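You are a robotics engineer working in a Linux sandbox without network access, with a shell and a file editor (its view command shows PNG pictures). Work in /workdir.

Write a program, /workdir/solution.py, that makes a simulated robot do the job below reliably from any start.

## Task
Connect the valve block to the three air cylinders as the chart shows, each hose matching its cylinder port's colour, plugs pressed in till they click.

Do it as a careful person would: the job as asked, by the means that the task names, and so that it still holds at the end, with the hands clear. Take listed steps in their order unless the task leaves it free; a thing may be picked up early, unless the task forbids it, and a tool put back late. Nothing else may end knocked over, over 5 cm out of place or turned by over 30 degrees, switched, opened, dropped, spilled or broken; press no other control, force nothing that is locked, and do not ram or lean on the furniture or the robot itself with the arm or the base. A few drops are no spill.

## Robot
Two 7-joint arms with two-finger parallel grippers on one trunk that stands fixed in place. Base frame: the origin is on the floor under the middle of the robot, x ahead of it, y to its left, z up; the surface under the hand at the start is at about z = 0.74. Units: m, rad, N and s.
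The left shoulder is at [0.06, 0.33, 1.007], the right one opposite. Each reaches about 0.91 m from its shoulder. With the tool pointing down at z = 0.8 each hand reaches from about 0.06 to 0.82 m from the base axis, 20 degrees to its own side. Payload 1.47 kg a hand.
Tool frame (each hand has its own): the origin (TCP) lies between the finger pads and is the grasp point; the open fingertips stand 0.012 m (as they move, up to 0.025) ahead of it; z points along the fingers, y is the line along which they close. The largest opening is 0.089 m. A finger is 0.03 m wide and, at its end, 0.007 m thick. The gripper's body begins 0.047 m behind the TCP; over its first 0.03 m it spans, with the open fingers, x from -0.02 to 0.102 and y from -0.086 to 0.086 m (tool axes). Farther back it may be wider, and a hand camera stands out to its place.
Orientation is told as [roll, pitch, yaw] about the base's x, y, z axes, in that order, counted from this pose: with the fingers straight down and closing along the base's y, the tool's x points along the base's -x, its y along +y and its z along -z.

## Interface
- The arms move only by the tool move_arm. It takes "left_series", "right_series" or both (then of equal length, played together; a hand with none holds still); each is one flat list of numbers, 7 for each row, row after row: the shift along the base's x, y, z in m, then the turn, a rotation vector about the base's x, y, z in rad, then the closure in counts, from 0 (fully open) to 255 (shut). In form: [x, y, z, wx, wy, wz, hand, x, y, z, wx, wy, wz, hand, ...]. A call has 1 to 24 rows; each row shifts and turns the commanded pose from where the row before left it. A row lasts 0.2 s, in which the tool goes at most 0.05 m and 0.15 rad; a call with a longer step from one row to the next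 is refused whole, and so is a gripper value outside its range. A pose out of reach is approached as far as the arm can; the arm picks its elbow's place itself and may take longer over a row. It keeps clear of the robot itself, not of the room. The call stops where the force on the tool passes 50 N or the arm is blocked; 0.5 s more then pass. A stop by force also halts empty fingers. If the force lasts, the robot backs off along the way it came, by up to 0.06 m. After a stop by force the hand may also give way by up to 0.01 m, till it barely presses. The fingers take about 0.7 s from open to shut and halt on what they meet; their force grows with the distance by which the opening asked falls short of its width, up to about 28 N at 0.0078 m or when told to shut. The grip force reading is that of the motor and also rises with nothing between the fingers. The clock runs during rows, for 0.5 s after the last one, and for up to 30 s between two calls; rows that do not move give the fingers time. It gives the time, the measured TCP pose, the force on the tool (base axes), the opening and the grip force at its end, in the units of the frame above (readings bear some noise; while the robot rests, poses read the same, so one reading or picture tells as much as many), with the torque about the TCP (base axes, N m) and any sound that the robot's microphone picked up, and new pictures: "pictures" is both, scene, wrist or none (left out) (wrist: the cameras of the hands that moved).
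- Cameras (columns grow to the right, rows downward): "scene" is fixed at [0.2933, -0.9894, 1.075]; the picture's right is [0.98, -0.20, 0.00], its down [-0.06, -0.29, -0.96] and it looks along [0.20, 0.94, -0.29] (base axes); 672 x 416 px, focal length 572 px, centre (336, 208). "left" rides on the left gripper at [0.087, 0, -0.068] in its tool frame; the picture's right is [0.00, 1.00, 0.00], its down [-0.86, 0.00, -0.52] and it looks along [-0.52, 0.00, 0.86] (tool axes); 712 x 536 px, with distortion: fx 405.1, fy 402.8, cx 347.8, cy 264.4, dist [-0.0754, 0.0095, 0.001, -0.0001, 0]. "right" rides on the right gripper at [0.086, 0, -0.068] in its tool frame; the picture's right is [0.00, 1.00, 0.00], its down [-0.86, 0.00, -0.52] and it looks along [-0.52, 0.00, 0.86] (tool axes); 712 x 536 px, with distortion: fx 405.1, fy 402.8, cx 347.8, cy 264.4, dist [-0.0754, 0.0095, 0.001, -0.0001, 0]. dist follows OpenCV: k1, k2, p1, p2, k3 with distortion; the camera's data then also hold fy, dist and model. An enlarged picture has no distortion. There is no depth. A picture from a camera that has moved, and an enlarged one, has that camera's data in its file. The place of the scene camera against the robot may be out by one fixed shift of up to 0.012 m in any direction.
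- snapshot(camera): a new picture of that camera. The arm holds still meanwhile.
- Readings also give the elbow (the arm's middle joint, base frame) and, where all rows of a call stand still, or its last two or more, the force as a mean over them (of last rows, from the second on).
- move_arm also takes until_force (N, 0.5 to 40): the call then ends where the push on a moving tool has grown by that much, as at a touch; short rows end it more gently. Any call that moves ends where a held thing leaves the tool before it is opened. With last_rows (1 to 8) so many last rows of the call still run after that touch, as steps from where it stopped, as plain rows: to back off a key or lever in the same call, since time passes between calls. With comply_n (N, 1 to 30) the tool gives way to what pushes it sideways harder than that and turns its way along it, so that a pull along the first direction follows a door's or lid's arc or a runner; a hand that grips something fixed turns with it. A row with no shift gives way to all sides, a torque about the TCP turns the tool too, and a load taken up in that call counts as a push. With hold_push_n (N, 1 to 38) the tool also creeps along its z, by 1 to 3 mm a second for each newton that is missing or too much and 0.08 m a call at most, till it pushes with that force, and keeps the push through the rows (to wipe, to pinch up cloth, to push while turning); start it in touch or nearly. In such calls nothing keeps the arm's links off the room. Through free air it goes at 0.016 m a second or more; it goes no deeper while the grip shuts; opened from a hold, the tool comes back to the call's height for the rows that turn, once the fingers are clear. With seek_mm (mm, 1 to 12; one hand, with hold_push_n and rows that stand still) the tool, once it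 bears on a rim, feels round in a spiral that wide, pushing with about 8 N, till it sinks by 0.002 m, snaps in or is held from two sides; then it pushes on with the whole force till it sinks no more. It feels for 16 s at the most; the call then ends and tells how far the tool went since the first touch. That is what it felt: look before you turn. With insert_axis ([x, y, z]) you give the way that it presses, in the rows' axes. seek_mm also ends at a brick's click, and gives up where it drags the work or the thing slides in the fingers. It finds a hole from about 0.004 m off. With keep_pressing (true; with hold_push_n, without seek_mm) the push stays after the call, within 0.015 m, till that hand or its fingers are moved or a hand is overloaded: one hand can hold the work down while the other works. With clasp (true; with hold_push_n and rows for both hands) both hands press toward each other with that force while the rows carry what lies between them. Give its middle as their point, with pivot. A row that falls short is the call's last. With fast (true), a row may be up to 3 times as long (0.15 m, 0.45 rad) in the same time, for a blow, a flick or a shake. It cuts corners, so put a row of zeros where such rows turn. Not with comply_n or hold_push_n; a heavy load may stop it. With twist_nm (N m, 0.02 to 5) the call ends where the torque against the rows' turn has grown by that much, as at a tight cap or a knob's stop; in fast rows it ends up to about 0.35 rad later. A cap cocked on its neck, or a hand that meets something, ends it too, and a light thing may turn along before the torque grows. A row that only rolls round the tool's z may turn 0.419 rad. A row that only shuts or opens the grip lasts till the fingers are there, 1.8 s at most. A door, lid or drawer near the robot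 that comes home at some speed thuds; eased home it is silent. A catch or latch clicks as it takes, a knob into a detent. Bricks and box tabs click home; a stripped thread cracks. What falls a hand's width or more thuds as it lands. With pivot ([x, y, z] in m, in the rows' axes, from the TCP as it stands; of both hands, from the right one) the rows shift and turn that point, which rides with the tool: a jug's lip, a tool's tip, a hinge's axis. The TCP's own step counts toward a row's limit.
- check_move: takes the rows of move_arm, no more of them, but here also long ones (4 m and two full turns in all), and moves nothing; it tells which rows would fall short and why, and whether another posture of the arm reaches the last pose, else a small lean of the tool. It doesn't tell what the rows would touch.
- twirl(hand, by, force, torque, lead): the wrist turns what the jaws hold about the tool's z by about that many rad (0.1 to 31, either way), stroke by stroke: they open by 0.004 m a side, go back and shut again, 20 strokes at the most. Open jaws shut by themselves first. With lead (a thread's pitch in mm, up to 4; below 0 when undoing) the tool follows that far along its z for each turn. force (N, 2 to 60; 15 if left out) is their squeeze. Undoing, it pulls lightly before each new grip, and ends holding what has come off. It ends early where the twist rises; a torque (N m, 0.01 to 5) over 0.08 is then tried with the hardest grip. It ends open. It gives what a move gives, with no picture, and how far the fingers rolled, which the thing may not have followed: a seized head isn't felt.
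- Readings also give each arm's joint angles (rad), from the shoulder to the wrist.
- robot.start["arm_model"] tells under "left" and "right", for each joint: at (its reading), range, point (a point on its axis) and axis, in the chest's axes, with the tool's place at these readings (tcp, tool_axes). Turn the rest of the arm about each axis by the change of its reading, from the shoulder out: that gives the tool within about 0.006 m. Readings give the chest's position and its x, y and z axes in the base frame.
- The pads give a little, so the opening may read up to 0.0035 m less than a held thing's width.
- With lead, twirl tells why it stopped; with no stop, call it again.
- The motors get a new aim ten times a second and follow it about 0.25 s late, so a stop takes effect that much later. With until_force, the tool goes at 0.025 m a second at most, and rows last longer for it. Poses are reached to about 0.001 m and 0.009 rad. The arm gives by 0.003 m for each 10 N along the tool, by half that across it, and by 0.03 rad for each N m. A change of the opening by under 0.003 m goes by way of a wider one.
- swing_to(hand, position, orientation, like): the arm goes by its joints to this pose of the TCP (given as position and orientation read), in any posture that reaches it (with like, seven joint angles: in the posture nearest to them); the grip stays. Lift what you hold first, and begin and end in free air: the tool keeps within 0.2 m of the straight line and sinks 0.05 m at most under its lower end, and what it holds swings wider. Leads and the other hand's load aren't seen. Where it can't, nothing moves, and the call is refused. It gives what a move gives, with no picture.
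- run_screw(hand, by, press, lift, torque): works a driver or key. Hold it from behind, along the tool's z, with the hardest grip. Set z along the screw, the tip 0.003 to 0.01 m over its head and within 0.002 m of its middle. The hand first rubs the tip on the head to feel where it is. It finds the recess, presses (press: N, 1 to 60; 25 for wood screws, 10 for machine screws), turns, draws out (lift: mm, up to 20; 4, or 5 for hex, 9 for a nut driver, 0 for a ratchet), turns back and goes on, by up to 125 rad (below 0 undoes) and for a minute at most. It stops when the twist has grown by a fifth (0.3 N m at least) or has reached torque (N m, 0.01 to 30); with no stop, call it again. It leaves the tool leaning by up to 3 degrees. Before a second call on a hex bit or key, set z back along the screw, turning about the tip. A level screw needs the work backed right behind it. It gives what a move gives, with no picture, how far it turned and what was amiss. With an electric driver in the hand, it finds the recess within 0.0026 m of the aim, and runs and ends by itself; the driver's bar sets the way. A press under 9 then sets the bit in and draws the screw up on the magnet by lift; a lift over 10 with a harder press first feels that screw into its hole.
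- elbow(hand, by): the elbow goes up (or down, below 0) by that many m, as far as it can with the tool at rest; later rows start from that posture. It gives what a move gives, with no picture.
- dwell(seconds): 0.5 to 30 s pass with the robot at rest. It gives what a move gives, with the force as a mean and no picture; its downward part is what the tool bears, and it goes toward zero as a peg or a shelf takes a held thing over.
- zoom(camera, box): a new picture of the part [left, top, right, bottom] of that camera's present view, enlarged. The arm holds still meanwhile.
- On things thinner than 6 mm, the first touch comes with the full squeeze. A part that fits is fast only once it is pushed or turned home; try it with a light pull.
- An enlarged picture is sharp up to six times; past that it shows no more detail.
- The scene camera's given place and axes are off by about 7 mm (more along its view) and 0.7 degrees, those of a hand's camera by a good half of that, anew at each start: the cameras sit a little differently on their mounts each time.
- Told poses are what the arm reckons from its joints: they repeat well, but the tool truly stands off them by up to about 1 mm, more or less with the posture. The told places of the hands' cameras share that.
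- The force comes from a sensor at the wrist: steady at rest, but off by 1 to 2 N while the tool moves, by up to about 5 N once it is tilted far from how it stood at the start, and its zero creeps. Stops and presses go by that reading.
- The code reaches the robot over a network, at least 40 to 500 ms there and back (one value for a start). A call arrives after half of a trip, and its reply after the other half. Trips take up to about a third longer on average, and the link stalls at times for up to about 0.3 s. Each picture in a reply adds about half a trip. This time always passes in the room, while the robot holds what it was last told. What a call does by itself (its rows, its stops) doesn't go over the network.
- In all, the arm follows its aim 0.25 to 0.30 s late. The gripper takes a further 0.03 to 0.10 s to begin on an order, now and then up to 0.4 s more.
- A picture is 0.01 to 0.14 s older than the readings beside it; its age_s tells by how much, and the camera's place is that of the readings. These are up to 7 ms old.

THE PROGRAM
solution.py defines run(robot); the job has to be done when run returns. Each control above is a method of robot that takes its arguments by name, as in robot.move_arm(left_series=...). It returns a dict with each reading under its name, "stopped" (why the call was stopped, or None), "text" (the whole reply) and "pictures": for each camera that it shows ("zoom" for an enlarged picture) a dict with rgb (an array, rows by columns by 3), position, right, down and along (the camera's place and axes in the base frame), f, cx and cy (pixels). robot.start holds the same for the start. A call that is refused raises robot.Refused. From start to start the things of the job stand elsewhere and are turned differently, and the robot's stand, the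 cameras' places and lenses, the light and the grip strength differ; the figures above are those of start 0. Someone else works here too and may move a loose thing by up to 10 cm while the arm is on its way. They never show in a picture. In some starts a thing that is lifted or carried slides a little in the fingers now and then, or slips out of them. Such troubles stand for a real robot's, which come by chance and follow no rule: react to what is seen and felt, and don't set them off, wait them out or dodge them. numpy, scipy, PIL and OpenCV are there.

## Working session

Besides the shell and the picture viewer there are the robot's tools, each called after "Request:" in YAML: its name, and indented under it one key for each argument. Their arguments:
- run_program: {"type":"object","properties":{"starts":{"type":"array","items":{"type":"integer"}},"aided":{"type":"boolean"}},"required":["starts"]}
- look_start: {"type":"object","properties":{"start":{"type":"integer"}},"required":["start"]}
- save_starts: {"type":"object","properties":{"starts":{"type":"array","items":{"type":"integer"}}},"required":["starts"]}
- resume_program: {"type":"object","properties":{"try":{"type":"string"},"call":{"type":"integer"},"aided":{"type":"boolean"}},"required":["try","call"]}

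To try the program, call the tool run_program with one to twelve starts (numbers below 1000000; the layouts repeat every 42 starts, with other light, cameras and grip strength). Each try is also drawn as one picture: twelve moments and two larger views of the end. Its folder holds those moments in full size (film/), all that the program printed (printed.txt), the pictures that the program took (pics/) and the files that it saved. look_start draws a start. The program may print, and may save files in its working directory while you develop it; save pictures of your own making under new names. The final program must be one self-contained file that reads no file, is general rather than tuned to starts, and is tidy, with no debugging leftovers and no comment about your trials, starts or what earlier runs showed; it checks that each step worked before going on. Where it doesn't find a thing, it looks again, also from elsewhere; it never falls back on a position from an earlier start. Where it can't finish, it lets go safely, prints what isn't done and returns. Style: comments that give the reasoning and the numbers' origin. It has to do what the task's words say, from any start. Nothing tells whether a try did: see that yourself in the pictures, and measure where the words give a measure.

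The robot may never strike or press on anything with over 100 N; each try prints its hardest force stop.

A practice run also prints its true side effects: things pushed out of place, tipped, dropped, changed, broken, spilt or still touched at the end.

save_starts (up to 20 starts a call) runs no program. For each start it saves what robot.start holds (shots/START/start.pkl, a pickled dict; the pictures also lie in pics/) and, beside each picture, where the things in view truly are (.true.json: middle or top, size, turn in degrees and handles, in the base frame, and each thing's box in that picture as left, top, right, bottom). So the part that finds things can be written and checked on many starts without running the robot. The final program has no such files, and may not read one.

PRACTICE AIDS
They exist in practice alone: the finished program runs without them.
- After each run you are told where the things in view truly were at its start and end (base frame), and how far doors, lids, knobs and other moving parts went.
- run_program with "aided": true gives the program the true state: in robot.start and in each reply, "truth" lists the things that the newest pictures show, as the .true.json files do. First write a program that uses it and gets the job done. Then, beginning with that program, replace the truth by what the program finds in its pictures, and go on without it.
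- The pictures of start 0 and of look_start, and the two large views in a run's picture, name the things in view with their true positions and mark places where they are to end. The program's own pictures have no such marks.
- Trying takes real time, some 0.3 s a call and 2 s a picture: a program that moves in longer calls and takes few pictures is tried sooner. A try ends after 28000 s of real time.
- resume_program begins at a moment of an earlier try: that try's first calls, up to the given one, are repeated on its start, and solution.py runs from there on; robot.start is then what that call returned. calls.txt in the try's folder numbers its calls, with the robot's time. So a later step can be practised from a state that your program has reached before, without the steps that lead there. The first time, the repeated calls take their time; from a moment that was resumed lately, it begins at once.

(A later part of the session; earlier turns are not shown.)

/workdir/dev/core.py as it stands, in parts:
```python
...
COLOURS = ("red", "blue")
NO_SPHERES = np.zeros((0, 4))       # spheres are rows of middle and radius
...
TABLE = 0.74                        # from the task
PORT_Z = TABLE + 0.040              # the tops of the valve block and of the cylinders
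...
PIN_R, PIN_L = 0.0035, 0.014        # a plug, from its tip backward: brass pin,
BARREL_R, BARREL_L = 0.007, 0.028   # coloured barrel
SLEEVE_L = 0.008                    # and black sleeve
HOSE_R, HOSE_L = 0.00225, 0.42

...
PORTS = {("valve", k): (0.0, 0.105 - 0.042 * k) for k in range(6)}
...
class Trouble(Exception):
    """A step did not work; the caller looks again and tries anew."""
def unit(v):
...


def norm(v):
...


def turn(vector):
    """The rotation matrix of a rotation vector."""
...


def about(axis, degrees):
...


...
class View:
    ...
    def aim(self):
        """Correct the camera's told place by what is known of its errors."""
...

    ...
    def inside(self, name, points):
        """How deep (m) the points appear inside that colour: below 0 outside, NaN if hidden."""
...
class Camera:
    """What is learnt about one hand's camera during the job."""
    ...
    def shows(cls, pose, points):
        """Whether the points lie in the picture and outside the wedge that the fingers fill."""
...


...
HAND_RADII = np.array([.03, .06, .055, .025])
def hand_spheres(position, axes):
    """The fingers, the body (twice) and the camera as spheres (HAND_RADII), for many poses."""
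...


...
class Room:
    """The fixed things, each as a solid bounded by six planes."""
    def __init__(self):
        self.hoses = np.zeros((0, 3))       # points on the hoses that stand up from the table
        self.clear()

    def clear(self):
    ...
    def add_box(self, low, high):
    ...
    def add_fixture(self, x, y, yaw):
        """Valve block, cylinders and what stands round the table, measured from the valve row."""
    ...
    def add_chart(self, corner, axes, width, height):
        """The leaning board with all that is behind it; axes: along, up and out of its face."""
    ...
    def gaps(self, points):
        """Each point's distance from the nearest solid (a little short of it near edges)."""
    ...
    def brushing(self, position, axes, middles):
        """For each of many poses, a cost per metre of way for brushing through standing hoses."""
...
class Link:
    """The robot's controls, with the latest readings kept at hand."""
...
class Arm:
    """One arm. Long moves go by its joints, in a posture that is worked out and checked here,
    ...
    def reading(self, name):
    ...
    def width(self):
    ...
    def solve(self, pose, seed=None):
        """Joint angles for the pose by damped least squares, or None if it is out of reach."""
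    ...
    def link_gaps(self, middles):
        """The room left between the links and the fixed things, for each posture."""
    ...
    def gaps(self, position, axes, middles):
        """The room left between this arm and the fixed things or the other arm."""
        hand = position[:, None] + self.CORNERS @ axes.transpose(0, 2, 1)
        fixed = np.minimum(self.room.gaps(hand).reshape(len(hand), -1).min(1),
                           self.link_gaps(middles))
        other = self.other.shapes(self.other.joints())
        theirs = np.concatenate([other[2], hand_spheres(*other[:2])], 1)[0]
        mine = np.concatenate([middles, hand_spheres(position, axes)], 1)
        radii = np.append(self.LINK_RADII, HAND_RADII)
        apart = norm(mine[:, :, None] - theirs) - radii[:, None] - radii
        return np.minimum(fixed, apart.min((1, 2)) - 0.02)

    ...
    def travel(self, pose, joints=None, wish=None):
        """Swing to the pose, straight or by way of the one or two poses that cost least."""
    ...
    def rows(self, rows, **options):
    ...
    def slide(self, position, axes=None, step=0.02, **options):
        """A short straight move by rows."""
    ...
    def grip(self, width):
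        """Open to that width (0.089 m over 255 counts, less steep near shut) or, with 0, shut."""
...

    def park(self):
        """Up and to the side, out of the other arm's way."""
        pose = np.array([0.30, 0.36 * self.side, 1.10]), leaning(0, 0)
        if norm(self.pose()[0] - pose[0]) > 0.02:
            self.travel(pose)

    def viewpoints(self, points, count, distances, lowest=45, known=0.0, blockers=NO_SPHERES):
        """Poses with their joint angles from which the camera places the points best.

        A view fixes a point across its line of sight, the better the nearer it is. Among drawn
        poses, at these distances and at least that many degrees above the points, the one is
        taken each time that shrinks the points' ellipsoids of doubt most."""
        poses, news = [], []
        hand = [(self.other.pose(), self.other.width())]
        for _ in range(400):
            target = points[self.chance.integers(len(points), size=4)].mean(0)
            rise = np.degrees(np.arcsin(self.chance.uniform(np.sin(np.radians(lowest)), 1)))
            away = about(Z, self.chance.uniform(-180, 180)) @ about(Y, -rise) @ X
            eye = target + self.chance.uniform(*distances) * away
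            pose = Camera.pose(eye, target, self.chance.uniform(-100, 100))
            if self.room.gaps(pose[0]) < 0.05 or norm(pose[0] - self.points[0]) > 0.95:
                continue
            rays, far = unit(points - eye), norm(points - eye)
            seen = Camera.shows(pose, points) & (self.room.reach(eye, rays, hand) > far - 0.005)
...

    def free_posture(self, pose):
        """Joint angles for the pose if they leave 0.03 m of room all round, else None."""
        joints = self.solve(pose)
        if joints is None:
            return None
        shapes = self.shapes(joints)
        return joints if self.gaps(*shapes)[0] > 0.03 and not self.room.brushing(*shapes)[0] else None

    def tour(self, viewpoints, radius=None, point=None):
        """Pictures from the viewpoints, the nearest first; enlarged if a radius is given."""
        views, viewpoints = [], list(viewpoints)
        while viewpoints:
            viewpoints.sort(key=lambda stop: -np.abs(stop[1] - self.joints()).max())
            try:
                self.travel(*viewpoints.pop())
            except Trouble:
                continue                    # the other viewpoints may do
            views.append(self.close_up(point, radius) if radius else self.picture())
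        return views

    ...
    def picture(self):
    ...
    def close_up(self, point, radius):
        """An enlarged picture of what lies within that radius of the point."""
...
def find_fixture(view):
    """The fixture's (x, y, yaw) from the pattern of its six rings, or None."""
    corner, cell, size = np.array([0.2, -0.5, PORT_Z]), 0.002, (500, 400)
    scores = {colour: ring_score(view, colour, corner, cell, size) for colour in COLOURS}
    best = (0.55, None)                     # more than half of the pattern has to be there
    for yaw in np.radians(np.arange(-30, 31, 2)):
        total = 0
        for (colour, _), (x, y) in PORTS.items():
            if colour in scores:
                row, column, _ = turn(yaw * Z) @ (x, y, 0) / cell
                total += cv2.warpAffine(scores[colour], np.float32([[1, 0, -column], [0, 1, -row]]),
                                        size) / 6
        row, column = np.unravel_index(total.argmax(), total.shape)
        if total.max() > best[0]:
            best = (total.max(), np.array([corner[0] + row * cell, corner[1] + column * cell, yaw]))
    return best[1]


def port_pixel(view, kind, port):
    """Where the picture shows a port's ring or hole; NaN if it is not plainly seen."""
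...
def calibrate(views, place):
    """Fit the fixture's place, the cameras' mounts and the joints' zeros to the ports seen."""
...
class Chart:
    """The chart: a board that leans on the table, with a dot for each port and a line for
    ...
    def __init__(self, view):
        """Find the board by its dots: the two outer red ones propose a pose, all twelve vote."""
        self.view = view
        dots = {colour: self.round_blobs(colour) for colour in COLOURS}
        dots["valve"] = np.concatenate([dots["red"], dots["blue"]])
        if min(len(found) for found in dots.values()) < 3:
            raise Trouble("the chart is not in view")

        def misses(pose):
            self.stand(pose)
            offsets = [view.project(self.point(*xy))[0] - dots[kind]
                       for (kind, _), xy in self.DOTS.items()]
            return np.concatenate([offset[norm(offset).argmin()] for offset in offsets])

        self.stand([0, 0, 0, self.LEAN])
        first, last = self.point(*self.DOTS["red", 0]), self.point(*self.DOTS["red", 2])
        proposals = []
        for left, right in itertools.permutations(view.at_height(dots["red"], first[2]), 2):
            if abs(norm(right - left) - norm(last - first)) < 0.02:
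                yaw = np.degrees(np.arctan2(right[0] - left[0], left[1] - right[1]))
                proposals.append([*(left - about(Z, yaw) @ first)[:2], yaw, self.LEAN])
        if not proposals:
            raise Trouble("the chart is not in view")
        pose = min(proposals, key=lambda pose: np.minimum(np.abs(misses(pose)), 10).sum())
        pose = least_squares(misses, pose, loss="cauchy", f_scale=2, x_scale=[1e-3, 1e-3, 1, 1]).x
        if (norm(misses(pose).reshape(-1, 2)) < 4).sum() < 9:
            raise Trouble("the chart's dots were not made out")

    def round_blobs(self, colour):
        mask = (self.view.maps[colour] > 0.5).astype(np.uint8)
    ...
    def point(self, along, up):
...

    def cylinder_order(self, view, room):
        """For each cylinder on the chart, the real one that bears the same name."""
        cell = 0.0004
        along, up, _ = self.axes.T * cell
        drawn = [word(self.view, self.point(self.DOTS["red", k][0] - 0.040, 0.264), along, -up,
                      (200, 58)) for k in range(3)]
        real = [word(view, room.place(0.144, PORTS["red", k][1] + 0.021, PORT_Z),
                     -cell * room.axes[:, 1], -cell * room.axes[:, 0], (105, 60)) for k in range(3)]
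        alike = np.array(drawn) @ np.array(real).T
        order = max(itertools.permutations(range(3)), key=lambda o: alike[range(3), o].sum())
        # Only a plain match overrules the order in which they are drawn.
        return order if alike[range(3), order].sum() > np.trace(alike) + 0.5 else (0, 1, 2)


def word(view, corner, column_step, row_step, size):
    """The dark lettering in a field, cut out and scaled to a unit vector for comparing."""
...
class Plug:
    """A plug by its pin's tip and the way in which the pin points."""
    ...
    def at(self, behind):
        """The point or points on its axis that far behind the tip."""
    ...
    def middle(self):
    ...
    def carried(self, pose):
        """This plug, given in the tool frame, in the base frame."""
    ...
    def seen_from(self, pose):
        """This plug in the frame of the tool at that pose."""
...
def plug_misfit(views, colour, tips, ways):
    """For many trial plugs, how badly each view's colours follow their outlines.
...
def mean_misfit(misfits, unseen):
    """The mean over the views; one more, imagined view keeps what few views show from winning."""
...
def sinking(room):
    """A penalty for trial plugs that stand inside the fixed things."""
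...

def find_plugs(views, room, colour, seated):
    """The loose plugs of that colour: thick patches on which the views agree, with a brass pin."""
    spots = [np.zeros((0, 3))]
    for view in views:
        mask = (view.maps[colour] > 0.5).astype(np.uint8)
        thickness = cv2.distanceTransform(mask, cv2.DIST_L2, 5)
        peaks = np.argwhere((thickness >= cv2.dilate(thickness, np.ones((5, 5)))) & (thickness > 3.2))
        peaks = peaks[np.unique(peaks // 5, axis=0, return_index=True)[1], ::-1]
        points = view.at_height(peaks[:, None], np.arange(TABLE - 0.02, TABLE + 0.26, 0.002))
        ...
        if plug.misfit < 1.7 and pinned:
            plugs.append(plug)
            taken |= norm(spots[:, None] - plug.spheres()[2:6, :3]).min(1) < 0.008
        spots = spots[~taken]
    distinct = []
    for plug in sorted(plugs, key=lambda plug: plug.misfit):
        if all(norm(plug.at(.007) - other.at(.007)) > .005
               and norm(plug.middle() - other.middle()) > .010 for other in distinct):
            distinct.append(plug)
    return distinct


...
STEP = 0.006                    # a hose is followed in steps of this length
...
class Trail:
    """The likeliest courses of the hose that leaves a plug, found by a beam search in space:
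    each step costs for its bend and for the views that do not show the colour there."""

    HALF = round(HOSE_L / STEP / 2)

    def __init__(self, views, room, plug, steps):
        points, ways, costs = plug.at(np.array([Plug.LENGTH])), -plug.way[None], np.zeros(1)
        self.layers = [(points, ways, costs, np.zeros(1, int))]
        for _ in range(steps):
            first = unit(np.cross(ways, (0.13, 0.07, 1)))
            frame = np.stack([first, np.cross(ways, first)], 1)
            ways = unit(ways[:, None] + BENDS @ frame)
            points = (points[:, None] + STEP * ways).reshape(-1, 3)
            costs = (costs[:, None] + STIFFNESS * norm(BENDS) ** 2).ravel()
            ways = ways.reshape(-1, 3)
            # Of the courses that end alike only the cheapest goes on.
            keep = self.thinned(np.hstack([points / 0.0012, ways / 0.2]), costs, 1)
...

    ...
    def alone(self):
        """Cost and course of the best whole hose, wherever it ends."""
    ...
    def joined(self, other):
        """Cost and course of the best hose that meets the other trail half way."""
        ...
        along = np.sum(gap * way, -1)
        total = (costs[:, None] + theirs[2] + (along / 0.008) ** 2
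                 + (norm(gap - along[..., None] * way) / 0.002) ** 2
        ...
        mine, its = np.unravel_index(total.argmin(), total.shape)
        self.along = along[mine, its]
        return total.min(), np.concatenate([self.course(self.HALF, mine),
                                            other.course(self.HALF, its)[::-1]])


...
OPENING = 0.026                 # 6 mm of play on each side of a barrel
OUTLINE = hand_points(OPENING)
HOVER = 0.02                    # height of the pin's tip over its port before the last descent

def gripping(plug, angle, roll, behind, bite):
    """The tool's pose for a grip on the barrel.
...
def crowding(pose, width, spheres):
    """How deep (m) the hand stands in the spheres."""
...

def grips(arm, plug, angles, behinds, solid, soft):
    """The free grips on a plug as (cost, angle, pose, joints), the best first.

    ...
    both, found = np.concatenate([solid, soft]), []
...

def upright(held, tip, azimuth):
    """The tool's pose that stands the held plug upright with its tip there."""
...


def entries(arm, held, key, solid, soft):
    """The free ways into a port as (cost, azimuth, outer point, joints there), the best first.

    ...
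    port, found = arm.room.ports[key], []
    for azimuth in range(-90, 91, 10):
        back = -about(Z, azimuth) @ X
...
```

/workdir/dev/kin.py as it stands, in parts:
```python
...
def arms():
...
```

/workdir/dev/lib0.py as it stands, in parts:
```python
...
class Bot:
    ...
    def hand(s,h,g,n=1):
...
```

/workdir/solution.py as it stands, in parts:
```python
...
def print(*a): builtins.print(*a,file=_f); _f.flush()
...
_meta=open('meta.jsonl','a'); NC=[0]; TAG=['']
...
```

View /workdir/view/a.png

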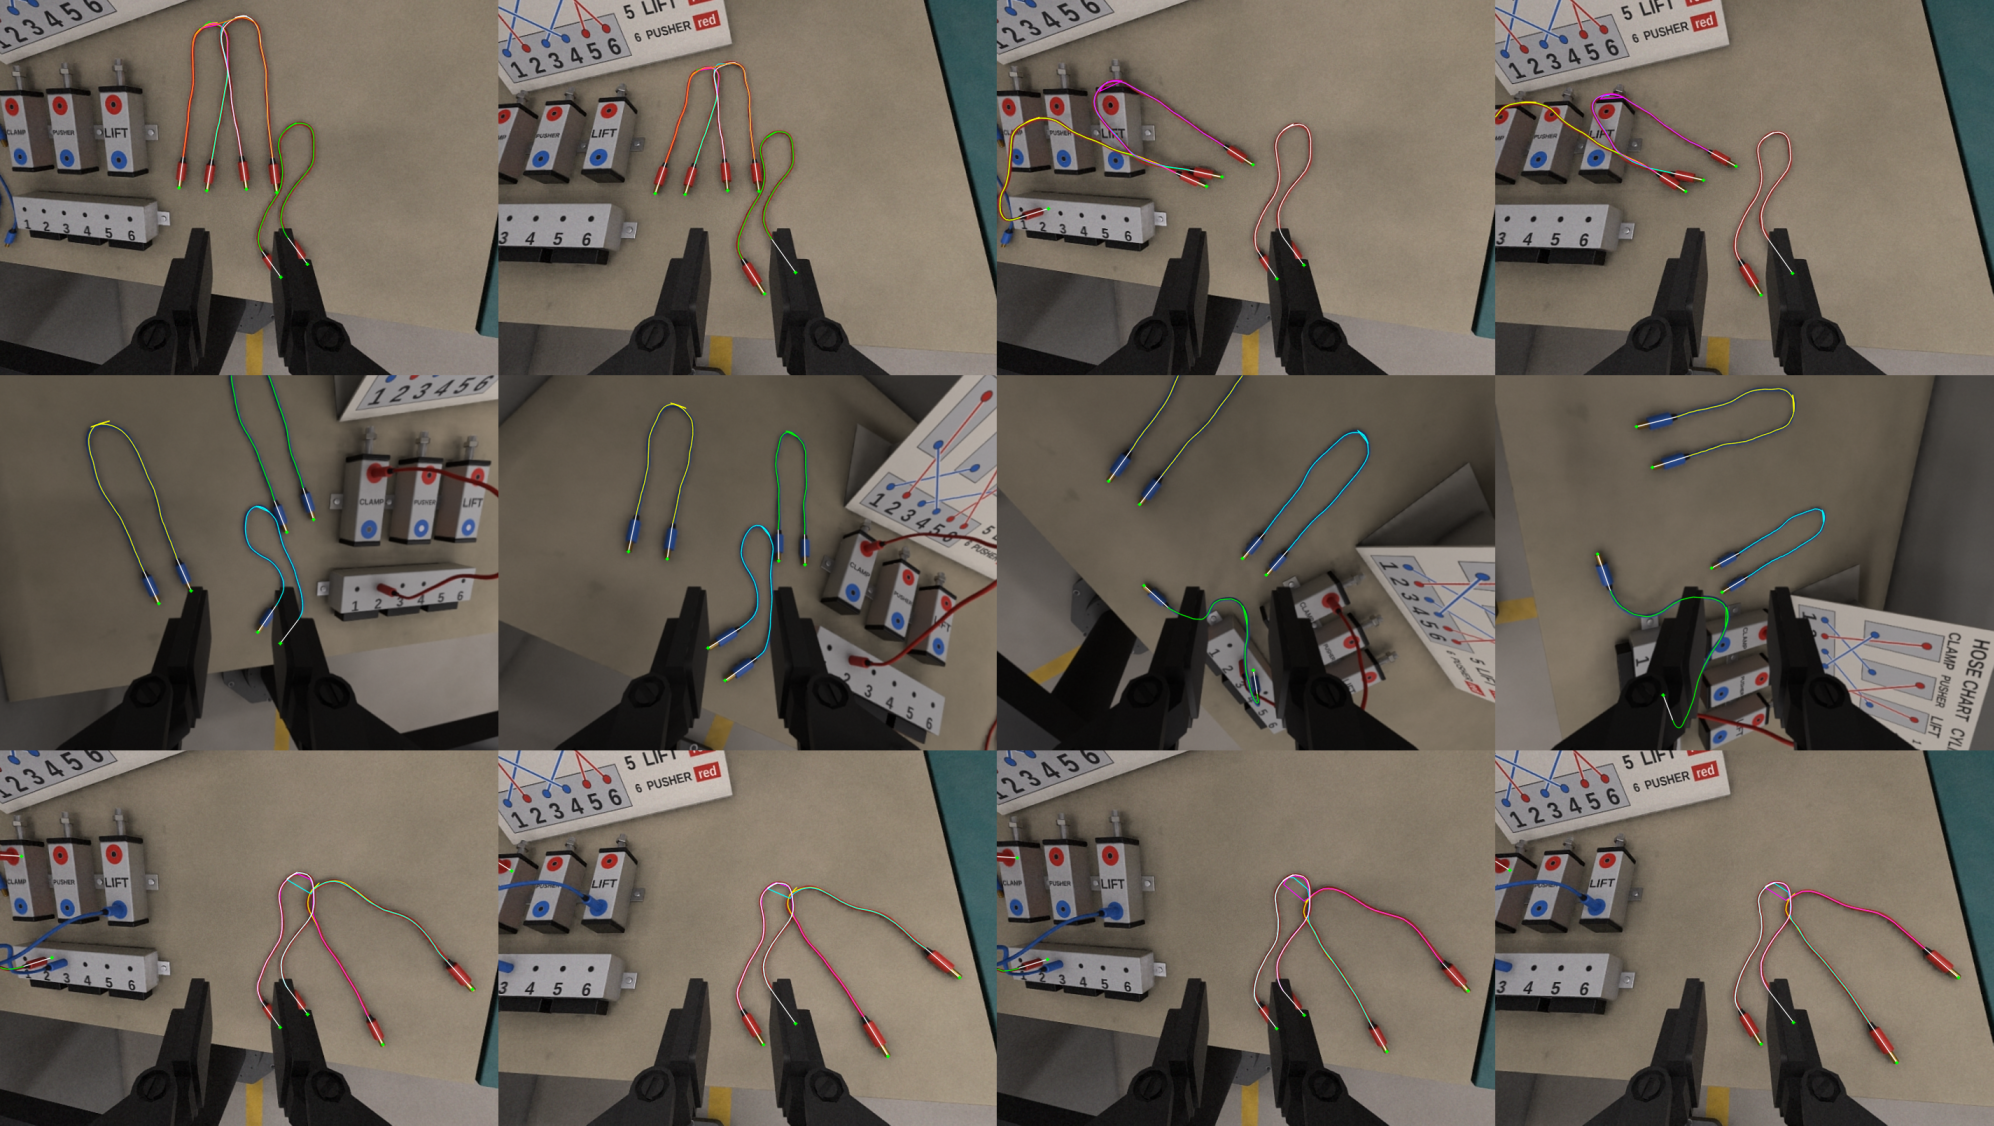

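```bash
cd /workdir/dev; python3 - <<'E'
def sub(f,a,b):
    s=open(f).read(); assert s.count(a)==1,(f,a,s.count(a)); open(f,'w').write(s.replace(a,b))
def cut(f,a,b,new):
    s=open(f).read(); i=s.index(a); j=s.index(b,i) if b else len(s); open(f,'w').write(s[:i]+new+s[j:])
sub('p/a_head.py','HOSE_R, HOSE_L = 0.00225, 0.42','HOSE_R, HOSE_L = 0.00225, 0.40       # the hose between two sleeves')
sub('p/f_plugs.py','''        self.along = along[mine, its]
''','')
sub('p/f_plugs.py','(along / 0.008) ** 2','((along - self.REST) / 0.007) ** 2')
sub('p/f_plugs.py','''    HALF = round(HOSE_L / STEP / 2)

    def __init__(self, views, room, plug, steps):''','''    HALF = int(HOSE_L / STEP / 2)
    REST = HOSE_L - 2 * HALF * STEP

    def __init__(self, views, room, plug):''')
sub('p/f_plugs.py','for _ in range(steps):\n            first = unit','for _ in range(2 * self.HALF):\n            first = unit')
sub('p/f_plugs.py','''def find_plugs(views''','''def levelled(plug):
    """The plug exactly level on the table if it is within the reading's error of that."""
    heights = plug.at(np.array([PIN_L, PIN_L + BARREL_L]))[:, 2] - TABLE - BARREL_R
    if np.abs(heights).max() < 0.002:
        middle, plug.way = plug.middle(), unit(plug.way * (1, 1, 0))
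        plug.tip = np.append(middle[:2], TABLE + BARREL_R) + Plug.MIDDLE * plug.way
    return plug


def standing(room, colour, key, rise=0.0):
    """A plug in that port, so far short of home."""
    return Plug(colour, room.ports[key] + (rise - PIN_L) * Z, -Z, key)


def rise_in_port(views, room, colour, key):
    """How far short of home the views put the plug in that port, and how badly that fits."""
    rises = np.arange(-0.001, 0.012, 0.0005)
    tips = standing(room, colour, key).tip + np.outer(rises, Z)
    misfit = mean_misfit(plug_misfit(views, colour, tips, 0 * tips - Z), 2.0)
    return rises[misfit.argmin()], misfit.min()


def find_plugs(views''')
sub('p/f_plugs.py','            distinct.append(plug)\n    return distinct','            distinct.append(levelled(plug))\n    return distinct')
open('p/f_plugs.py','a').write('''

class Hose:
    """A hose: its one or two plugs found, its course from the first, and by what margin of cost
    this pairing of the plugs beats every other."""

    def __init__(self, plugs, course, margin):
        self.plugs, self.course, self.margin = plugs, course, margin
        self.colour = plugs[0].colour
        self.ports = [plug.port for plug in plugs if plug.port]

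    def course_from(self, plug):
        """Its course from that plug's end; with None, from the end whose plug was not found."""
        return self.course if plug is self.plugs[0] else self.course[::-1]

    def spheres(self):
        points = np.concatenate([self.course, (self.course[1:] + self.course[:-1]) / 2])
        return np.column_stack([points, np.full(len(points), HOSE_R)])

    def lies_under(self, other):
        """Whether the other hose is mostly the upper one where the two cross."""
        mine, its = (np.concatenate([hose.spheres()] + [plug.spheres() for plug in hose.plugs])
                     for hose in (self, other))
        above = its[:, 2] - mine[:, 2:3]
        crossing = (norm(its[:, :2] - mine[:, None, :2]) < 0.003) & (np.abs(above) < 0.02)
        return other is not self and above[crossing].sum() > 0


def pairings(items):
    """Every way of splitting the items into pairs and singles."""
    if not items:
        yield []
        return
    for partner in [None] + items[1:]:
        for others in pairings([item for item in items[1:] if item != partner]):
            yield [(items[0], partner)] + others


def find_hoses(views, room, plugs, expected):
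    """Join the plugs into hoses; expected(first, second) tells what else speaks for a pair."""
    trails, parts = [Trail(views, room, plug) for plug in plugs], {}
    for first, trail in enumerate(trails):
        cost, course = trail.alone()
        parts[first, None] = cost / 2 + 12, course      # a plug that is not seen is rare
        for second in range(first + 1, len(plugs)):
            cost, course = trail.joined(trails[second])
            parts[first, second] = cost - expected(plugs[first], plugs[second]), course
    totals = sorted(((sum(parts[pair][0] for pair in pairing), pairing)
                     for pairing in pairings(list(range(len(plugs))))), key=lambda total: total[0])
    least, best = totals[0]
    return [Hose([plugs[k] for k in pair if k is not None], parts[pair][1],
                 min((total - least for total, pairing in totals if pair not in pairing), default=99))
            for pair in best]
''')
sub('p/c_room.py','''        self.hoses = np.zeros((0, 3))       # points on the hoses that stand up from the table
''','''        self.hoses = np.zeros((0, 3))       # points on the hoses that stand up from the table
        self.posts = np.zeros((0, 3))       # the tops of the plugs that stand in ports
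''')
sub('p/d_arm.py','''        other = self.other.shapes(self.other.joints())
''','''        posts = norm(hand_spheres(position, axes)[:, :, None] - self.room.posts).min(2, initial=9)
        fixed = np.minimum(fixed, (posts - HAND_RADII).min(1) - BARREL_R)
        other = self.other.shapes(self.other.joints())
''')
sub('p/d_arm.py','''        for _ in range(400):
            target''','''        for _ in range(500 if len(points) > 12 else 1200):
            target''')
cut('p/g_plan.py','def grips(','def upright','''def grips(arm, plug, angles, behind, bites, solid, soft):
    """The free grips on a plug as (cost, pose, joints 0.05 m above it), the best first.

    Solid spheres (plugs) may not be met; soft ones (hoses) may be brushed, but not pinched.
    The first angle is the one wished for; the bite is the first that keeps the pads clear."""
    solid, soft = (s[norm(s[:, :3] - plug.tip) < 0.3] for s in (solid, soft))
    both, found = np.concatenate([solid, soft]), []
    for angle, roll in itertools.product(angles, range(-180, 180, 15)):
        for bite in bites:
            pose = position, axes = gripping(plug, angle, roll, behind, bite)
            if axes[2, 2] < -0.45 and arm.room.gaps(position + OUTLINE @ axes.T).min() > 0.001:
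                break
        else:
            continue
        above = [(position + height * Z, axes) for height in (0, 0.012, 0.025, 0.05)]
        if any(crowding(p, OPENING, solid) > 0.001 for p in above):
            continue
        if any(arm.room.gaps(p + OUTLINE @ axes.T).min() < 0.001 for p, _ in above[1:]):
            continue
        # What lies between the pads' faces would be taken along.
        local = np.abs((both[:, :3] - position) @ axes - (0, 0, 0.004)) - (.015, OPENING / 2, .021)
        if (both[:, 3] - local.max(1)).max(initial=0) > 0.001:
            continue
        joints = arm.solve(pose)
        high = None if joints is None else arm.solve(above[-1], joints)
        if high is None or arm.link_gaps(arm.shapes([joints, high])[2]).min() < 0.005:
            continue
        cost = (abs(angle - angles[0]) / 20 + abs(axes[2, 1]) + 1.0 * (bite == bites[-1])
                + 60 * crowding(pose, OPENING, soft)
                + 200 * crowding(pose, OPENING, soft[norm(soft[:, :3] - position) < 0.04]))
        found.append((cost, pose, high))
    return sorted(found, key=lambda grip: grip[0])


def in_hand(colour, angle):
    """A plug in the tool frame, as the usual grip at that angle holds it."""
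    plug = Plug(colour, np.zeros(3), X)
    return plug.seen_from(gripping(plug, angle, 0, BEHIND, 0.0056))


''')
sub('p/g_plan.py','''HOVER = 0.02  ''','''ANGLES = (56, 62, 68)           # between fingers and pin: with less the hand's body meets the hose,
#                                 with more it meets the fixture once the plug is upright
BEHIND = 0.0035                 # the pads keep off this much of the barrel, to let it go home
BITES = (0.009, 0.0072, 0.0056, 0.004)      # 0.0056 is the most that the table allows
HOVER = 0.02  ''')
sub('p/g_plan.py','def entries(arm, held, key, solid, soft):','def entries(arm, held, key, solid, soft, azimuths=range(-90, 91, 10)):')
sub('p/g_plan.py','for azimuth in range(-90, 91, 10):','for azimuth in azimuths:')
open('p/g_plan.py','a').write('''

def level(held, goal):
    """The tool's pose that lays the held plug like the goal, fingers as steep as they can be."""
    def frame(way, down):
        side = unit(np.cross(way, down))
        return np.array([way, side, np.cross(way, side)]).T

    axes = frame(goal.way, -Z) @ frame(held.way, Z).T
    position = goal.tip - axes @ held.tip
    lowest = (position + OUTLINE @ axes.T)[:, 2].min()
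    return position + max(TABLE + 0.002 - lowest, 0) * Z, axes


def resting_places(arm, colour, side, anchor, others):
    """Places for a plug on that side of the table where the arm can take it up again, the best
    first. The anchor is the port that holds its hose's other end, if any; others are spheres."""
    room, places = arm.room, []
    for _ in range(600):
        tip = room.place(arm.chance.uniform(-0.08, 0.2), side * arm.chance.uniform(0.17, 0.48),
                         TABLE + BARREL_R)
        if anchor is None:
            way, cost = about(Z, arm.chance.uniform(-40, 40)) @ -X, 0
        else:
            # A hose lies slack, and stays put, if its plug points away at about 0.27 m.
            out, twist = (tip - anchor) * (1, 1, 0), arm.chance.uniform(-50, 50)
            way, cost = about(Z, twist) @ unit(out), ((norm(out) - 0.27) / 0.05) ** 2 + abs(twist) / 60
        plug = Plug(colour, tip, way)
        line = plug.at(np.array([0, 0.02, 0.04, 0.07, 0.11])) + 0.02 * Z
        free = min(norm(line[:3, None] - others[:, :3]).min(initial=9), 0.06)
        clear = min(room.gaps(line + 0.01 * Z).min(), 0.035)
        places.append((cost + 80 * (0.06 - free) + 200 * (0.035 - clear), plug))
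    for _, plug in sorted(places, key=lambda place: place[0])[:150]:
        position, axes = gripping(plug, ANGLES[0], 0, BEHIND, 0.0056)
        if arm.free_posture((position + 0.04 * Z, axes), brushing=True) is not None:
            yield plug
''')
cut('p/d_arm.py','    def free_posture','    def tour','''    def free_posture(self, pose, brushing=False):
        """Joint angles for the pose if they leave 0.03 m of room all round, else None."""
        joints = self.solve(pose)
        if joints is None:
            return None
        shapes = self.shapes(joints)
        free = self.gaps(*shapes)[0] > 0.03 and (brushing or not self.room.brushing(*shapes)[0])
        return joints if free else None

''')
sub('p/d_arm.py','''    def tour(self, viewpoints, radius=None, point=None):
        """Pictures from the viewpoints, the nearest first; enlarged if a radius is given."""''','''    def tour(self, viewpoints, point=None, radius=None):
        """Pictures from the viewpoints, the nearest first; enlarged round a point, if given."""''')
sub('p/d_arm.py','''    def park(self):''','''    def holds(self):
        """Whether the shut fingers have something between them; a hose reads 0.003 m or more."""
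        return self.closure == 255 and self.width() > 0.0015

    def park(self):''')
open('p/h_job.py','w').write('''

# ---------------------------------------------------------------- the job

class Job:
    """Looks, takes the one step that is due, and looks again, till the chart is met."""

    def __init__(self, robot):
        link, self.room = Link(robot), Room()
        left, right = Arm(link, self.room, "left"), Arm(link, self.room, "right")
        left.other, right.other = right, left
        self.arms = {"blue": left, "red": right}    # each takes the hoses that lie on its side
        self.wanted = []                    # the chart's hoses as (colour, first port, second port)
        self.seated = {}                    # the colour of the plug that has clicked into a port
        self.hoses = {colour: [] for colour in COLOURS}
        self.views = {}                     # of each colour whose hoses were not touched since
        self.cleared = 0                    # how often a hose was lifted off the fixture

    # ------------------------------------------------------------ the survey

    def first_sight(self, sights, read):
        """Try each (eye, target) with either hand till the picture can be read."""
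        for (eye, target), arm, azimuth in itertools.product(sights, self.arms.values(), (0, 25, -25)):
            pose = Camera.pose(np.array(eye), np.array(target), azimuth)
            try:
                arm.other.park()
                joints = arm.free_posture(pose)
                if joints is not None:
                    arm.travel(pose, joints)
                    view = arm.picture()
                    return view, read(view)
            except Trouble:
                continue
        raise Trouble("the valve block or the chart was not found")

    def survey(self):
        """Find the fixture and the chart, calibrate both cameras on the ports, read the chart."""
        room = self.room
        room.clear()
        for arm in self.arms.values():
            arm.grip(OPENING)
        _, place = self.first_sight([((x, y, 1.22), (x + 0.08, y, PORT_Z))
                                     for y in (0.05, 0.2, -0.1) for x in (0.52, 0.42)], find_fixture)
        room.add_fixture(*place)
        room.add_box((0.27, -2, 0), (2, 2, 1.02))       # the chart stands somewhere in here
        chart_view, chart = self.first_sight(
            [(room.place(x, y, 1.15), room.place(0.36, y, 0.87))
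             for x in (0.0, 0.06) for y in (0.08, -0.08, 0.24)], lambda view: Chart(view).checked())
        self.furnish(place, chart)
        ports, views = np.array(list(room.ports.values())), []
        for arm in self.arms.values():
            # Near and far views tell a camera's shift from its turn.
            arm.other.park()
            views += arm.tour(arm.viewpoints(ports, 5, (0.2, 0.27), 50)
                              + arm.viewpoints(ports, 3, (0.38, 0.48)))
        place = calibrate(views, place)
        chart_view.aim()
        chart = Chart(chart_view)
        self.furnish(place, chart)
        order = chart.cylinder_order(views, room)
        lines = [(colour, valve, order[cylinder]) for colour, valve, cylinder in chart.lines()]
        # Each arm serves the ports that are farthest from it first, while the way is still free.
        # Of a hose's two ports the nearer comes first, so that its other plug stays on the table.
        lines.sort(key=lambda line: (self.arms[line[0]].side * PORTS[line[0], line[2]][1],
                                     COLOURS.index(line[0])))
        self.wanted = [(colour, *sorted([("valve", valve), (colour, cylinder)],
                                        key=lambda key: -self.arms[colour].side * PORTS[key][1]))
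                       for colour, valve, cylinder in lines]

    def furnish(self, place, chart):
        self.room.clear()
        self.room.add_fixture(*place)
        self.room.add_chart(chart.corner, chart.axes, chart.WIDTH, chart.HEIGHT)

    # ------------------------------------------------------------ looking at the hoses

    def all_hoses(self):
        return [hose for colour in COLOURS for hose in self.hoses[colour]]

    def hose_at(self, key):
        return next((hose for hose in self.hoses[self.seated[key]] if key in hose.ports), None)

    def field(self, side):
        """Points over that side of the table and in the space where connected hoses arch."""
        table = itertools.product(np.linspace(-.13, .33, 8), side * np.linspace(.04, .53, 9), [.75])
        arches = itertools.product((-.02, .08, .18), (-.12, 0, .12), (.81, .88, .95))
        points = np.array([self.room.place(*point) for point in (*table, *arches)])
        return points[self.room.gaps(points) > 0.005]

    def look(self, colour):
        """Find the hoses of that colour, with more views for as long as something is unclear."""
        arm = self.arms[colour]
        arm.other.park()
        known = [hose.course[::6] for hose in self.hoses[colour]]
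        views = arm.tour(arm.viewpoints(np.concatenate([self.field(arm.side)] + known), 6, (.38, .52)))
        earlier = self.hoses[colour]
        for attempt in range(3):
            self.note_empty_ports(views)
            seated = self.standing_plugs(colour)
            loose = find_plugs(views, self.room, colour, seated)[:7 - len(seated)]
            hoses = find_hoses(views, self.room, seated + loose,
                               lambda first, second: self.expected(first, second, earlier))
            unclear = [hose for hose in hoses if len(hose.plugs) < 2 or (hose.ports and hose.margin < 8)]
            pressing = len(hoses) < 3 or any(hose.ports for hose in unclear)
            if attempt == 2 or not (pressing or (unclear and attempt == 0)):
                break
            if len(hoses) < 3:
                arm = arm if attempt == 0 else arm.other
                arm.other.park()
                views += arm.tour(arm.viewpoints(self.field(arm.side), 4, (0.4, 0.55)))
            else:
                points = np.concatenate([np.vstack([hose.course[::5], hose.course[-4:]])
                                         for hose in unclear])
                views += arm.tour(arm.viewpoints(points, 3, (0.24, 0.36), 35))
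        self.hoses[colour], self.views[colour] = hoses, views
        # The same views show how the connected hoses of the other colour stand by now.
        other = COLOURS[1 - COLOURS.index(colour)]
        if other not in self.views:
            arches = find_hoses(views, self.room, self.standing_plugs(other),
                                lambda first, second: self.expected(first, second, []))
            self.hoses[other] = arches + [hose for hose in self.hoses[other] if not hose.ports]
        self.note_obstacles()

    def standing_plugs(self, colour):
        return [standing(self.room, colour, key) for key in self.seated if self.seated[key] == colour]

    def note_empty_ports(self, views):
        """A plug has come out again if it is not seen while the port's hole is."""
        for key, colour in list(self.seated.items()):
            if rise_in_port(views, self.room, colour, key)[1] > 1.5 and sum(
                    np.isfinite(port_pixel(view, key[0], self.room.ports[key])[0]) for view in views) > 1:
                del self.seated[key]

    def note_obstacles(self):
        points = np.concatenate([np.zeros((0, 3))] + [hose.course[::2] for hose in self.all_hoses()])
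        self.room.hoses = points[points[:, 2] > PORT_Z + 0.015]
        self.room.posts = np.reshape([self.room.ports[key] + BARREL_L * Z for key in self.seated],
                                     (-1, 3))

    def expected(self, first, second, earlier):
        """What speaks for two plugs sharing a hose apart from the pictures, in units of cost."""
        if first.port or second.port:
            return 12 * any({first.port, second.port} == set(line[1:]) for line in self.wanted)
        for hose in earlier:
            if sum(norm(plug.tip - old.tip) < 0.006 for plug in (first, second) for old in hose.plugs) == 2:
                return min(hose.margin, 12)
        # A hose that has not been used lies in a U with its plugs side by side.
        apart = first.middle() - second.middle()
        return 6 * (first.way @ second.way > 0.98 and abs(norm(apart) - 0.047) < 0.006
                    and abs(apart @ first.way) < 0.008)

    def obstacles(self, hose=None, plug=None, point=None):
        """The plugs and the hoses as spheres, less what is to be gripped: the plug, and its
        hose round the point. Without a point, all that is loose of that hose is left out."""
        solid = [p.spheres() for colour in COLOURS for p in self.standing_plugs(colour)]
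        soft = [NO_SPHERES]
        for other in self.all_hoses():
            if other is not hose or point is not None:
                solid += [p.spheres() for p in other.plugs if p is not plug and not p.port]
                spheres = other.spheres()
                soft.append(spheres[norm(spheres[:, :3] - point) > 0.04] if other is hose else spheres)
        return np.concatenate([NO_SPHERES] + solid), np.concatenate(soft)

    # ------------------------------------------------------------ deciding

    def missing(self):
        """The chart's hoses that are not in yet, or whose two plugs are not of one hose."""
        def crossed(first, second):
            hose = self.hose_at(first) if self.seated[first] in self.views else None
            return hose and second not in hose.ports and len(hose.plugs) == 2 and hose.margin > 8

        return [(colour, first, second) for colour, first, second in self.wanted
                if first not in self.seated or second not in self.seated or crossed(first, second)]

    def step(self):
        """Do the next thing; True once all is done and has been seen to be so."""
        if not self.wanted:
            return self.survey()
        missing = self.missing()
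        for colour in COLOURS:
            due = not missing or colour == missing[0][0] or not self.hoses[colour]
            if due and colour not in self.views:
                return self.look(colour)
        if not missing:
            return self.check_seats()
        colour, first, second = missing[0]
        for hose in self.all_hoses():
            if not hose.ports and self.cleared < 6 and self.lies_on_fixture(hose):
                if hose.colour not in self.views:
                    return self.look(hose.colour)
                self.cleared += 1
                return self.shift(hose, hose.plugs[0], HOSE_L / 2)
        if first in self.seated and second in self.seated:
            return self.pull_out(second)
        if second in self.seated:
            first, second = second, first
        if first in self.seated:
            hose = self.hose_at(first)
            if len(hose.plugs) < 2:
                return self.shift(hose, None, 0.08)
            if len(hose.ports) == 2:
                return self.pull_out(next(key for key in hose.ports if key != first))
            return self.connect([(hose, next(plug for plug in hose.plugs if not plug.port))], second)
        ends = [(hose, plug) for hose in self.hoses[colour] if not hose.ports for plug in hose.plugs]
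        if not ends:
            del self.views[colour]
            raise Trouble(f"no loose {colour} hose was found")
        return self.connect(ends, first)

    def lies_on_fixture(self, hose):
        ports = np.array(list(self.room.ports.values()))
        points = np.concatenate([hose.course] + [plug.spheres()[:, :3] for plug in hose.plugs])
        return norm(points[points[:, 2] > PORT_Z - 0.004][:, None] - ports).min(initial=9) < 0.03

    def connect(self, ends, key):
        """Bring the best of these ends (hose, plug) into the port, or else to a better place."""
        colour, side = ends[0][0].colour, self.arms[ends[0][0].colour].side

        def awkward(end):
            # A hose on top of it would be carried off, and those nearer the fixture be swept up.
            hose, plug = end
            return (4 * sum(hose.lies_under(other) for other in self.all_hoses())
                    + 8 * side * self.room.local(plug.tip)[1] + (len(hose.plugs) < 2)
                    + 6 * side * self.room.local(hose.course)[:, 1].mean())

        options = []
        for arm, extra in ((self.arms[colour], 0), (self.arms[colour].other, 2.5)):
            angles = [angle for angle in ANGLES
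                      if entries(arm, in_hand(colour, angle), key, *self.obstacles(ends[0][0]))]
            for hose, plug in ends:
                found = grips(arm, plug, angles, BEHIND, BITES, *self.obstacles(hose, plug, plug.at(.04)))
                options += [(awkward((hose, plug)) + extra + cost, arm, hose, plug, pose, joints)
                            for cost, pose, joints in found[:3]]
            if options:
                break
        best = min(ends, key=awkward)
        # A little chance keeps a grip that fails from being tried again and again.
        option = min(options, key=lambda option: option[0] + arm.chance.uniform(0, 0.2), default=None)
        if option is None or option[0] > awkward(best) + 4:
            return self.shift(*best, 0.03)
        _, arm, hose, plug, pose, joints = option
        held = self.take_plug(arm, plug, pose, joints)
        self.deliver(arm, hose, held, key)

    # ------------------------------------------------------------ handling

    def take_plug(self, arm, plug, pose, joints):
        """Grip and lift a loose plug, after a last look; gives it in the tool frame."""
        views = self.views.pop(plug.colour)
        arm.other.park()
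        arm.travel((pose[0] + 0.05 * Z, pose[1]), joints)
        near = arm.close_up(plug.middle(), 0.04)
        fresh = fit_plug(views + [near] * 3, plug, sinking(self.room), 0.001, 0.05)
        if plug_misfit([near], plug.colour, fresh.tip[None], fresh.way[None])[0, 0] > 1.6:
            raise Trouble("the plug is no longer where it was")
        fresh = levelled(fresh)
        spin = turn(np.cross(plug.way, fresh.way))
        position, axes = fresh.middle() + spin @ (pose[0] - plug.middle()), spin @ pose[1]
        position[2] += max(0.001 - self.room.gaps(position + OUTLINE @ axes.T).min(), 0)
        self.close_on(arm, position, axes)
        if abs(arm.width() - 2 * BARREL_R) > 0.003:
            arm.grip(OPENING)
            raise Trouble("the fingers did not close on the barrel")
        held = fresh.seen_from(arm.pose())
        arm.slide(arm.pose()[0] + 0.05 * Z)
        return centred(held)

    def close_on(self, arm, position, axes):
        arm.slide(position + 0.02 * Z, axes)
        arm.slide(position, axes, step=0.005, until_force=7)
        if norm(arm.pose()[0] - position) > 0.004:
            raise Trouble("the fingers met something on their way down")
        arm.grip(0)

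    def carry(self, arm, held, anchor, pose, joints, highest=0.87):
        """Swing with a held plug: low, so that its hose stays down, and within the hose's reach."""
        def wish(position, axes):
            tip = position + axes @ held.tip
            cost = 40 * np.maximum(tip[:, 2] - highest, 0)
            cost += 100 * np.maximum(0.03 - self.room.gaps(tip), 0)
            cost += 400 * np.maximum(0.03 - norm(tip[:, None] - self.room.posts).min(1, initial=9), 0)
            return cost if anchor is None else cost + 100 * np.maximum(norm(tip - anchor) - 0.28, 0)

        if arm.holds():
            arm.travel(pose, joints, wish)
        if not arm.holds():
            raise Trouble("the hose slipped out of the fingers")

    def anchor(self, hose):
        """The place of the port that holds the other end of a hose in the hand, if any."""
        return next((self.room.ports[key] for key in hose.ports if key in self.seated), None)

    def deliver(self, arm, hose, held, key):
        """Press the held plug into the port; if that fails, lay it down for a new grip."""
        self.forget(hose)
        try:
            found = entries(arm, held, key, *self.obstacles())
            if not found:
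                raise Trouble("there is no way into the port with this grip")
            _, azimuth, outer, joints = found[0]
            self.carry(arm, held, self.anchor(hose), upright(held, outer, azimuth), joints)
            self.press_in(arm, held, key, azimuth)
        except Trouble:
            if arm.holds():
                arm.other.park()
                self.lay_down(arm, held, self.anchor(hose))
            raise

    def forget(self, hose):
        """A hose in the hand is no longer where it was seen."""
        self.views.pop(hose.colour, None)
        self.hoses[hose.colour] = [other for other in self.hoses[hose.colour] if other is not hose]
        self.note_obstacles()

    def press_in(self, arm, held, key, azimuth):
        """From the outer point: hover over the port, have the other hand's camera measure the
        plug, press till it clicks, let go. The hand ends at the outer point in any case."""
        port, outer = self.room.ports[key], arm.pose()
        try:
            for _ in range(5):
                hover = upright(held, port + HOVER * Z, azimuth)
                arm.slide(*hover, until_force=6)
                if norm(arm.pose()[0] - hover[0]) > 0.005 or not arm.holds():
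                    raise Trouble("the plug did not get over its port")
                before, held = held, self.measure(arm, held)
                home = upright(held, port - PIN_L * Z, azimuth)
                if (self.room.gaps(home[0] + OUTLINE @ home[1].T).min() < -0.001
                        or not entries(arm, held, key, *self.obstacles(), [azimuth])):
                    raise Trouble("the plug has slid too far in the fingers")
                if norm(held.tip - before.tip) > 0.004 or held.way @ before.way < np.cos(0.1):
                    continue                # after a large correction, measure again
                arm.slide(*upright(held, port + 0.003 * Z, azimuth), step=0.01)
                # The latch takes about 10 N; the search only has to cover what the camera missed.
                reply = arm.rows([np.zeros(6)] * 3, hold_push_n=18, seek_mm=3, insert_axis=[0, 0, -1])
                if re.search(r"heard:.*(snap|click)", reply["text"]):
                    self.seated[key] = held.colour
                    return self.let_go(arm)
                arm.slide(arm.pose()[0] + (port[2] + HOVER - held.carried(arm.pose()).tip[2]) * Z)
            raise Trouble("the plug did not click in")
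        finally:
            arm.slide(*outer, until_force=6)
            self.note_obstacles()

    def let_go(self, arm):
        """Open, and draw back along the fingers till they are clear of the plug."""
        arm.grip(OPENING)
        position, axes = arm.pose()
        arm.slide(position - 0.035 * axes[:, 2])

    def measure(self, arm, held):
        """The held plug as the other hand's camera shows it from the side, in the tool frame."""
        pose, watcher, views = arm.pose(), arm.other, []
        guess, across = held.carried(pose), pose[1][:, 1]

        def penalty(tips, ways):            # the pads keep the barrel in their middle plane
            off = (tips - Plug.MIDDLE * ways - pose[0]) @ across
            return 0.04 * ((off / 0.0007) ** 2 + (ways @ across / 0.03) ** 2
                           + (norm(tips - guess.tip) / 0.01) ** 2)

        pin, blockers = guess.at(np.array([0, 0.008, 0.016])), np.concatenate(self.obstacles())
        blockers[:, 3] += 0.004
        for attempt in range(4):
            if attempt:
                views += watcher.tour(watcher.viewpoints(pin, 1, (0.22, 0.38), 10,
                                                         1e3 * np.outer(across, across), blockers),
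                                      pin[2], 0.04)
            elif Camera.shows(watcher.pose(), pin).all() and norm(watcher.pose()[0] - pin[0]) < 0.32:
                views.append(watcher.close_up(pin[2], 0.04))
            if views:
                plug = fit_plug(views[-1:], guess, penalty, 0.004, 0.2, 20)
                pinned = (views[-1].inside("brass", plug.at(np.array([.002, .005]))) > 0.001).all()
                if plug.misfit < 1.55 and pinned and abs(views[-1].axes[:, 2] @ across) > 0.4:
                    return centred(plug.seen_from(pose))
        if not arm.holds():
            raise Trouble("the plug slipped out of the fingers")
        return held

    def shift(self, hose, plug, distance):
        """Take the hose about that far from one end and lay that end where it is easy to grip."""
        colour, course, options = hose.colour, hose.course_from(plug), []
        views = self.views.pop(colour)
        for arm in (self.arms[colour], self.arms[colour].other):
            for index in sorted(range(3, len(course) - (15 if hose.ports else 3), 2),
                                key=lambda index: abs(index * STEP - distance)):
                way = unit(course[index - 2] - course[index + 2])
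                piece = Plug(colour, course[index] + (PIN_L + 0.015) * way, way)
                found = grips(arm, piece, (90, 70, 110), 0, (0.008, 0.004, 0.002, 0.0005, -0.001),
                              *self.obstacles(hose, None, course[index]))
                options += [(cost + 10 * abs(index * STEP - distance) + arm.chance.uniform(0, 0.5),
                             arm, index, pose, joints) for cost, pose, joints in found[:1]]
                if len(options) == 5:
                    break
            if options:
                break
        else:
            raise Trouble(f"a {colour} hose cannot be reached")
        _, arm, index, (position, axes), joints = min(options, key=lambda option: option[0])
        arm.other.park()
        arm.travel((position + 0.05 * Z, axes), joints)
        if arm.close_up(course[index], 0.04).inside(colour, course[index]) < -0.004:
            raise Trouble("the hose is no longer where it was")
        # The hose is so thin that the fingertips have to go right down to the table.
        if course[index][2] < TABLE + 0.005:
            position[2] += TABLE - (position + OUTLINE @ axes.T)[:, 2].min()
        self.close_on(arm, position, axes)
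        end = course[0] + Plug.LENGTH * unit(course[0] - course[1])
        held = Plug(colour, end, end - course[index]).seen_from(arm.pose())
        self.forget(hose)
        arm.slide(arm.pose()[0] + norm(held.tip) * Z, until_force=6)
        self.lay_down(arm, held, self.anchor(hose))

    def lay_down(self, arm, held, anchor):
        """Lay the held end on a free part of the table, trailing out what hangs from the hand."""
        reach, side = norm(held.tip), self.arms[held.colour].side
        for goal in resting_places(self.arms[held.colour], held.colour, side, anchor,
                                   np.concatenate(self.obstacles())):
            position, axes = level(held, goal)
            above = position + max(reach - 0.06, 0) * goal.way + (reach + 0.02) * Z, axes
            joints = arm.free_posture(above, brushing=True)
            if (joints is not None and arm.solve((position, axes), joints) is not None
                    and self.room.gaps(position + OUTLINE @ axes.T).min() > 0.001):
                self.carry(arm, held, anchor, above, joints, max(above[0][2], 0.87))
                arm.slide(position, axes, until_force=6)
                arm.grip(OPENING)
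                arm.slide(arm.pose()[0] + 0.05 * Z)
                return
        raise Trouble("there is no place to lay the hose down")

    def seize(self, key, rise=0.0):
        """Grip the plug that stands in the port, coming as the hand leaves after pressing one in.

        Gives the arm, the plug in its tool frame and the outer pose."""
        colour = self.seated[key]
        solid, soft = self.obstacles()
        solid = solid[norm((solid[:, :3] - self.room.ports[key])[:, :2]) > 0.001]
        for angle, arm in itertools.product(ANGLES, (self.arms[colour], self.arms[colour].other)):
            held = in_hand(colour, angle)
            for _, azimuth, outer, joints in entries(arm, held, key, solid, soft)[:1]:
                self.views.pop(colour, None)
                arm.other.park()
                arm.travel(upright(held, outer, azimuth), joints)
                outer = arm.pose()
                position, axes = upright(held, standing(self.room, colour, key, rise).tip, azimuth)
                arm.slide(position - 0.035 * axes[:, 2], axes, until_force=6)
                arm.slide(position, axes, until_force=6)
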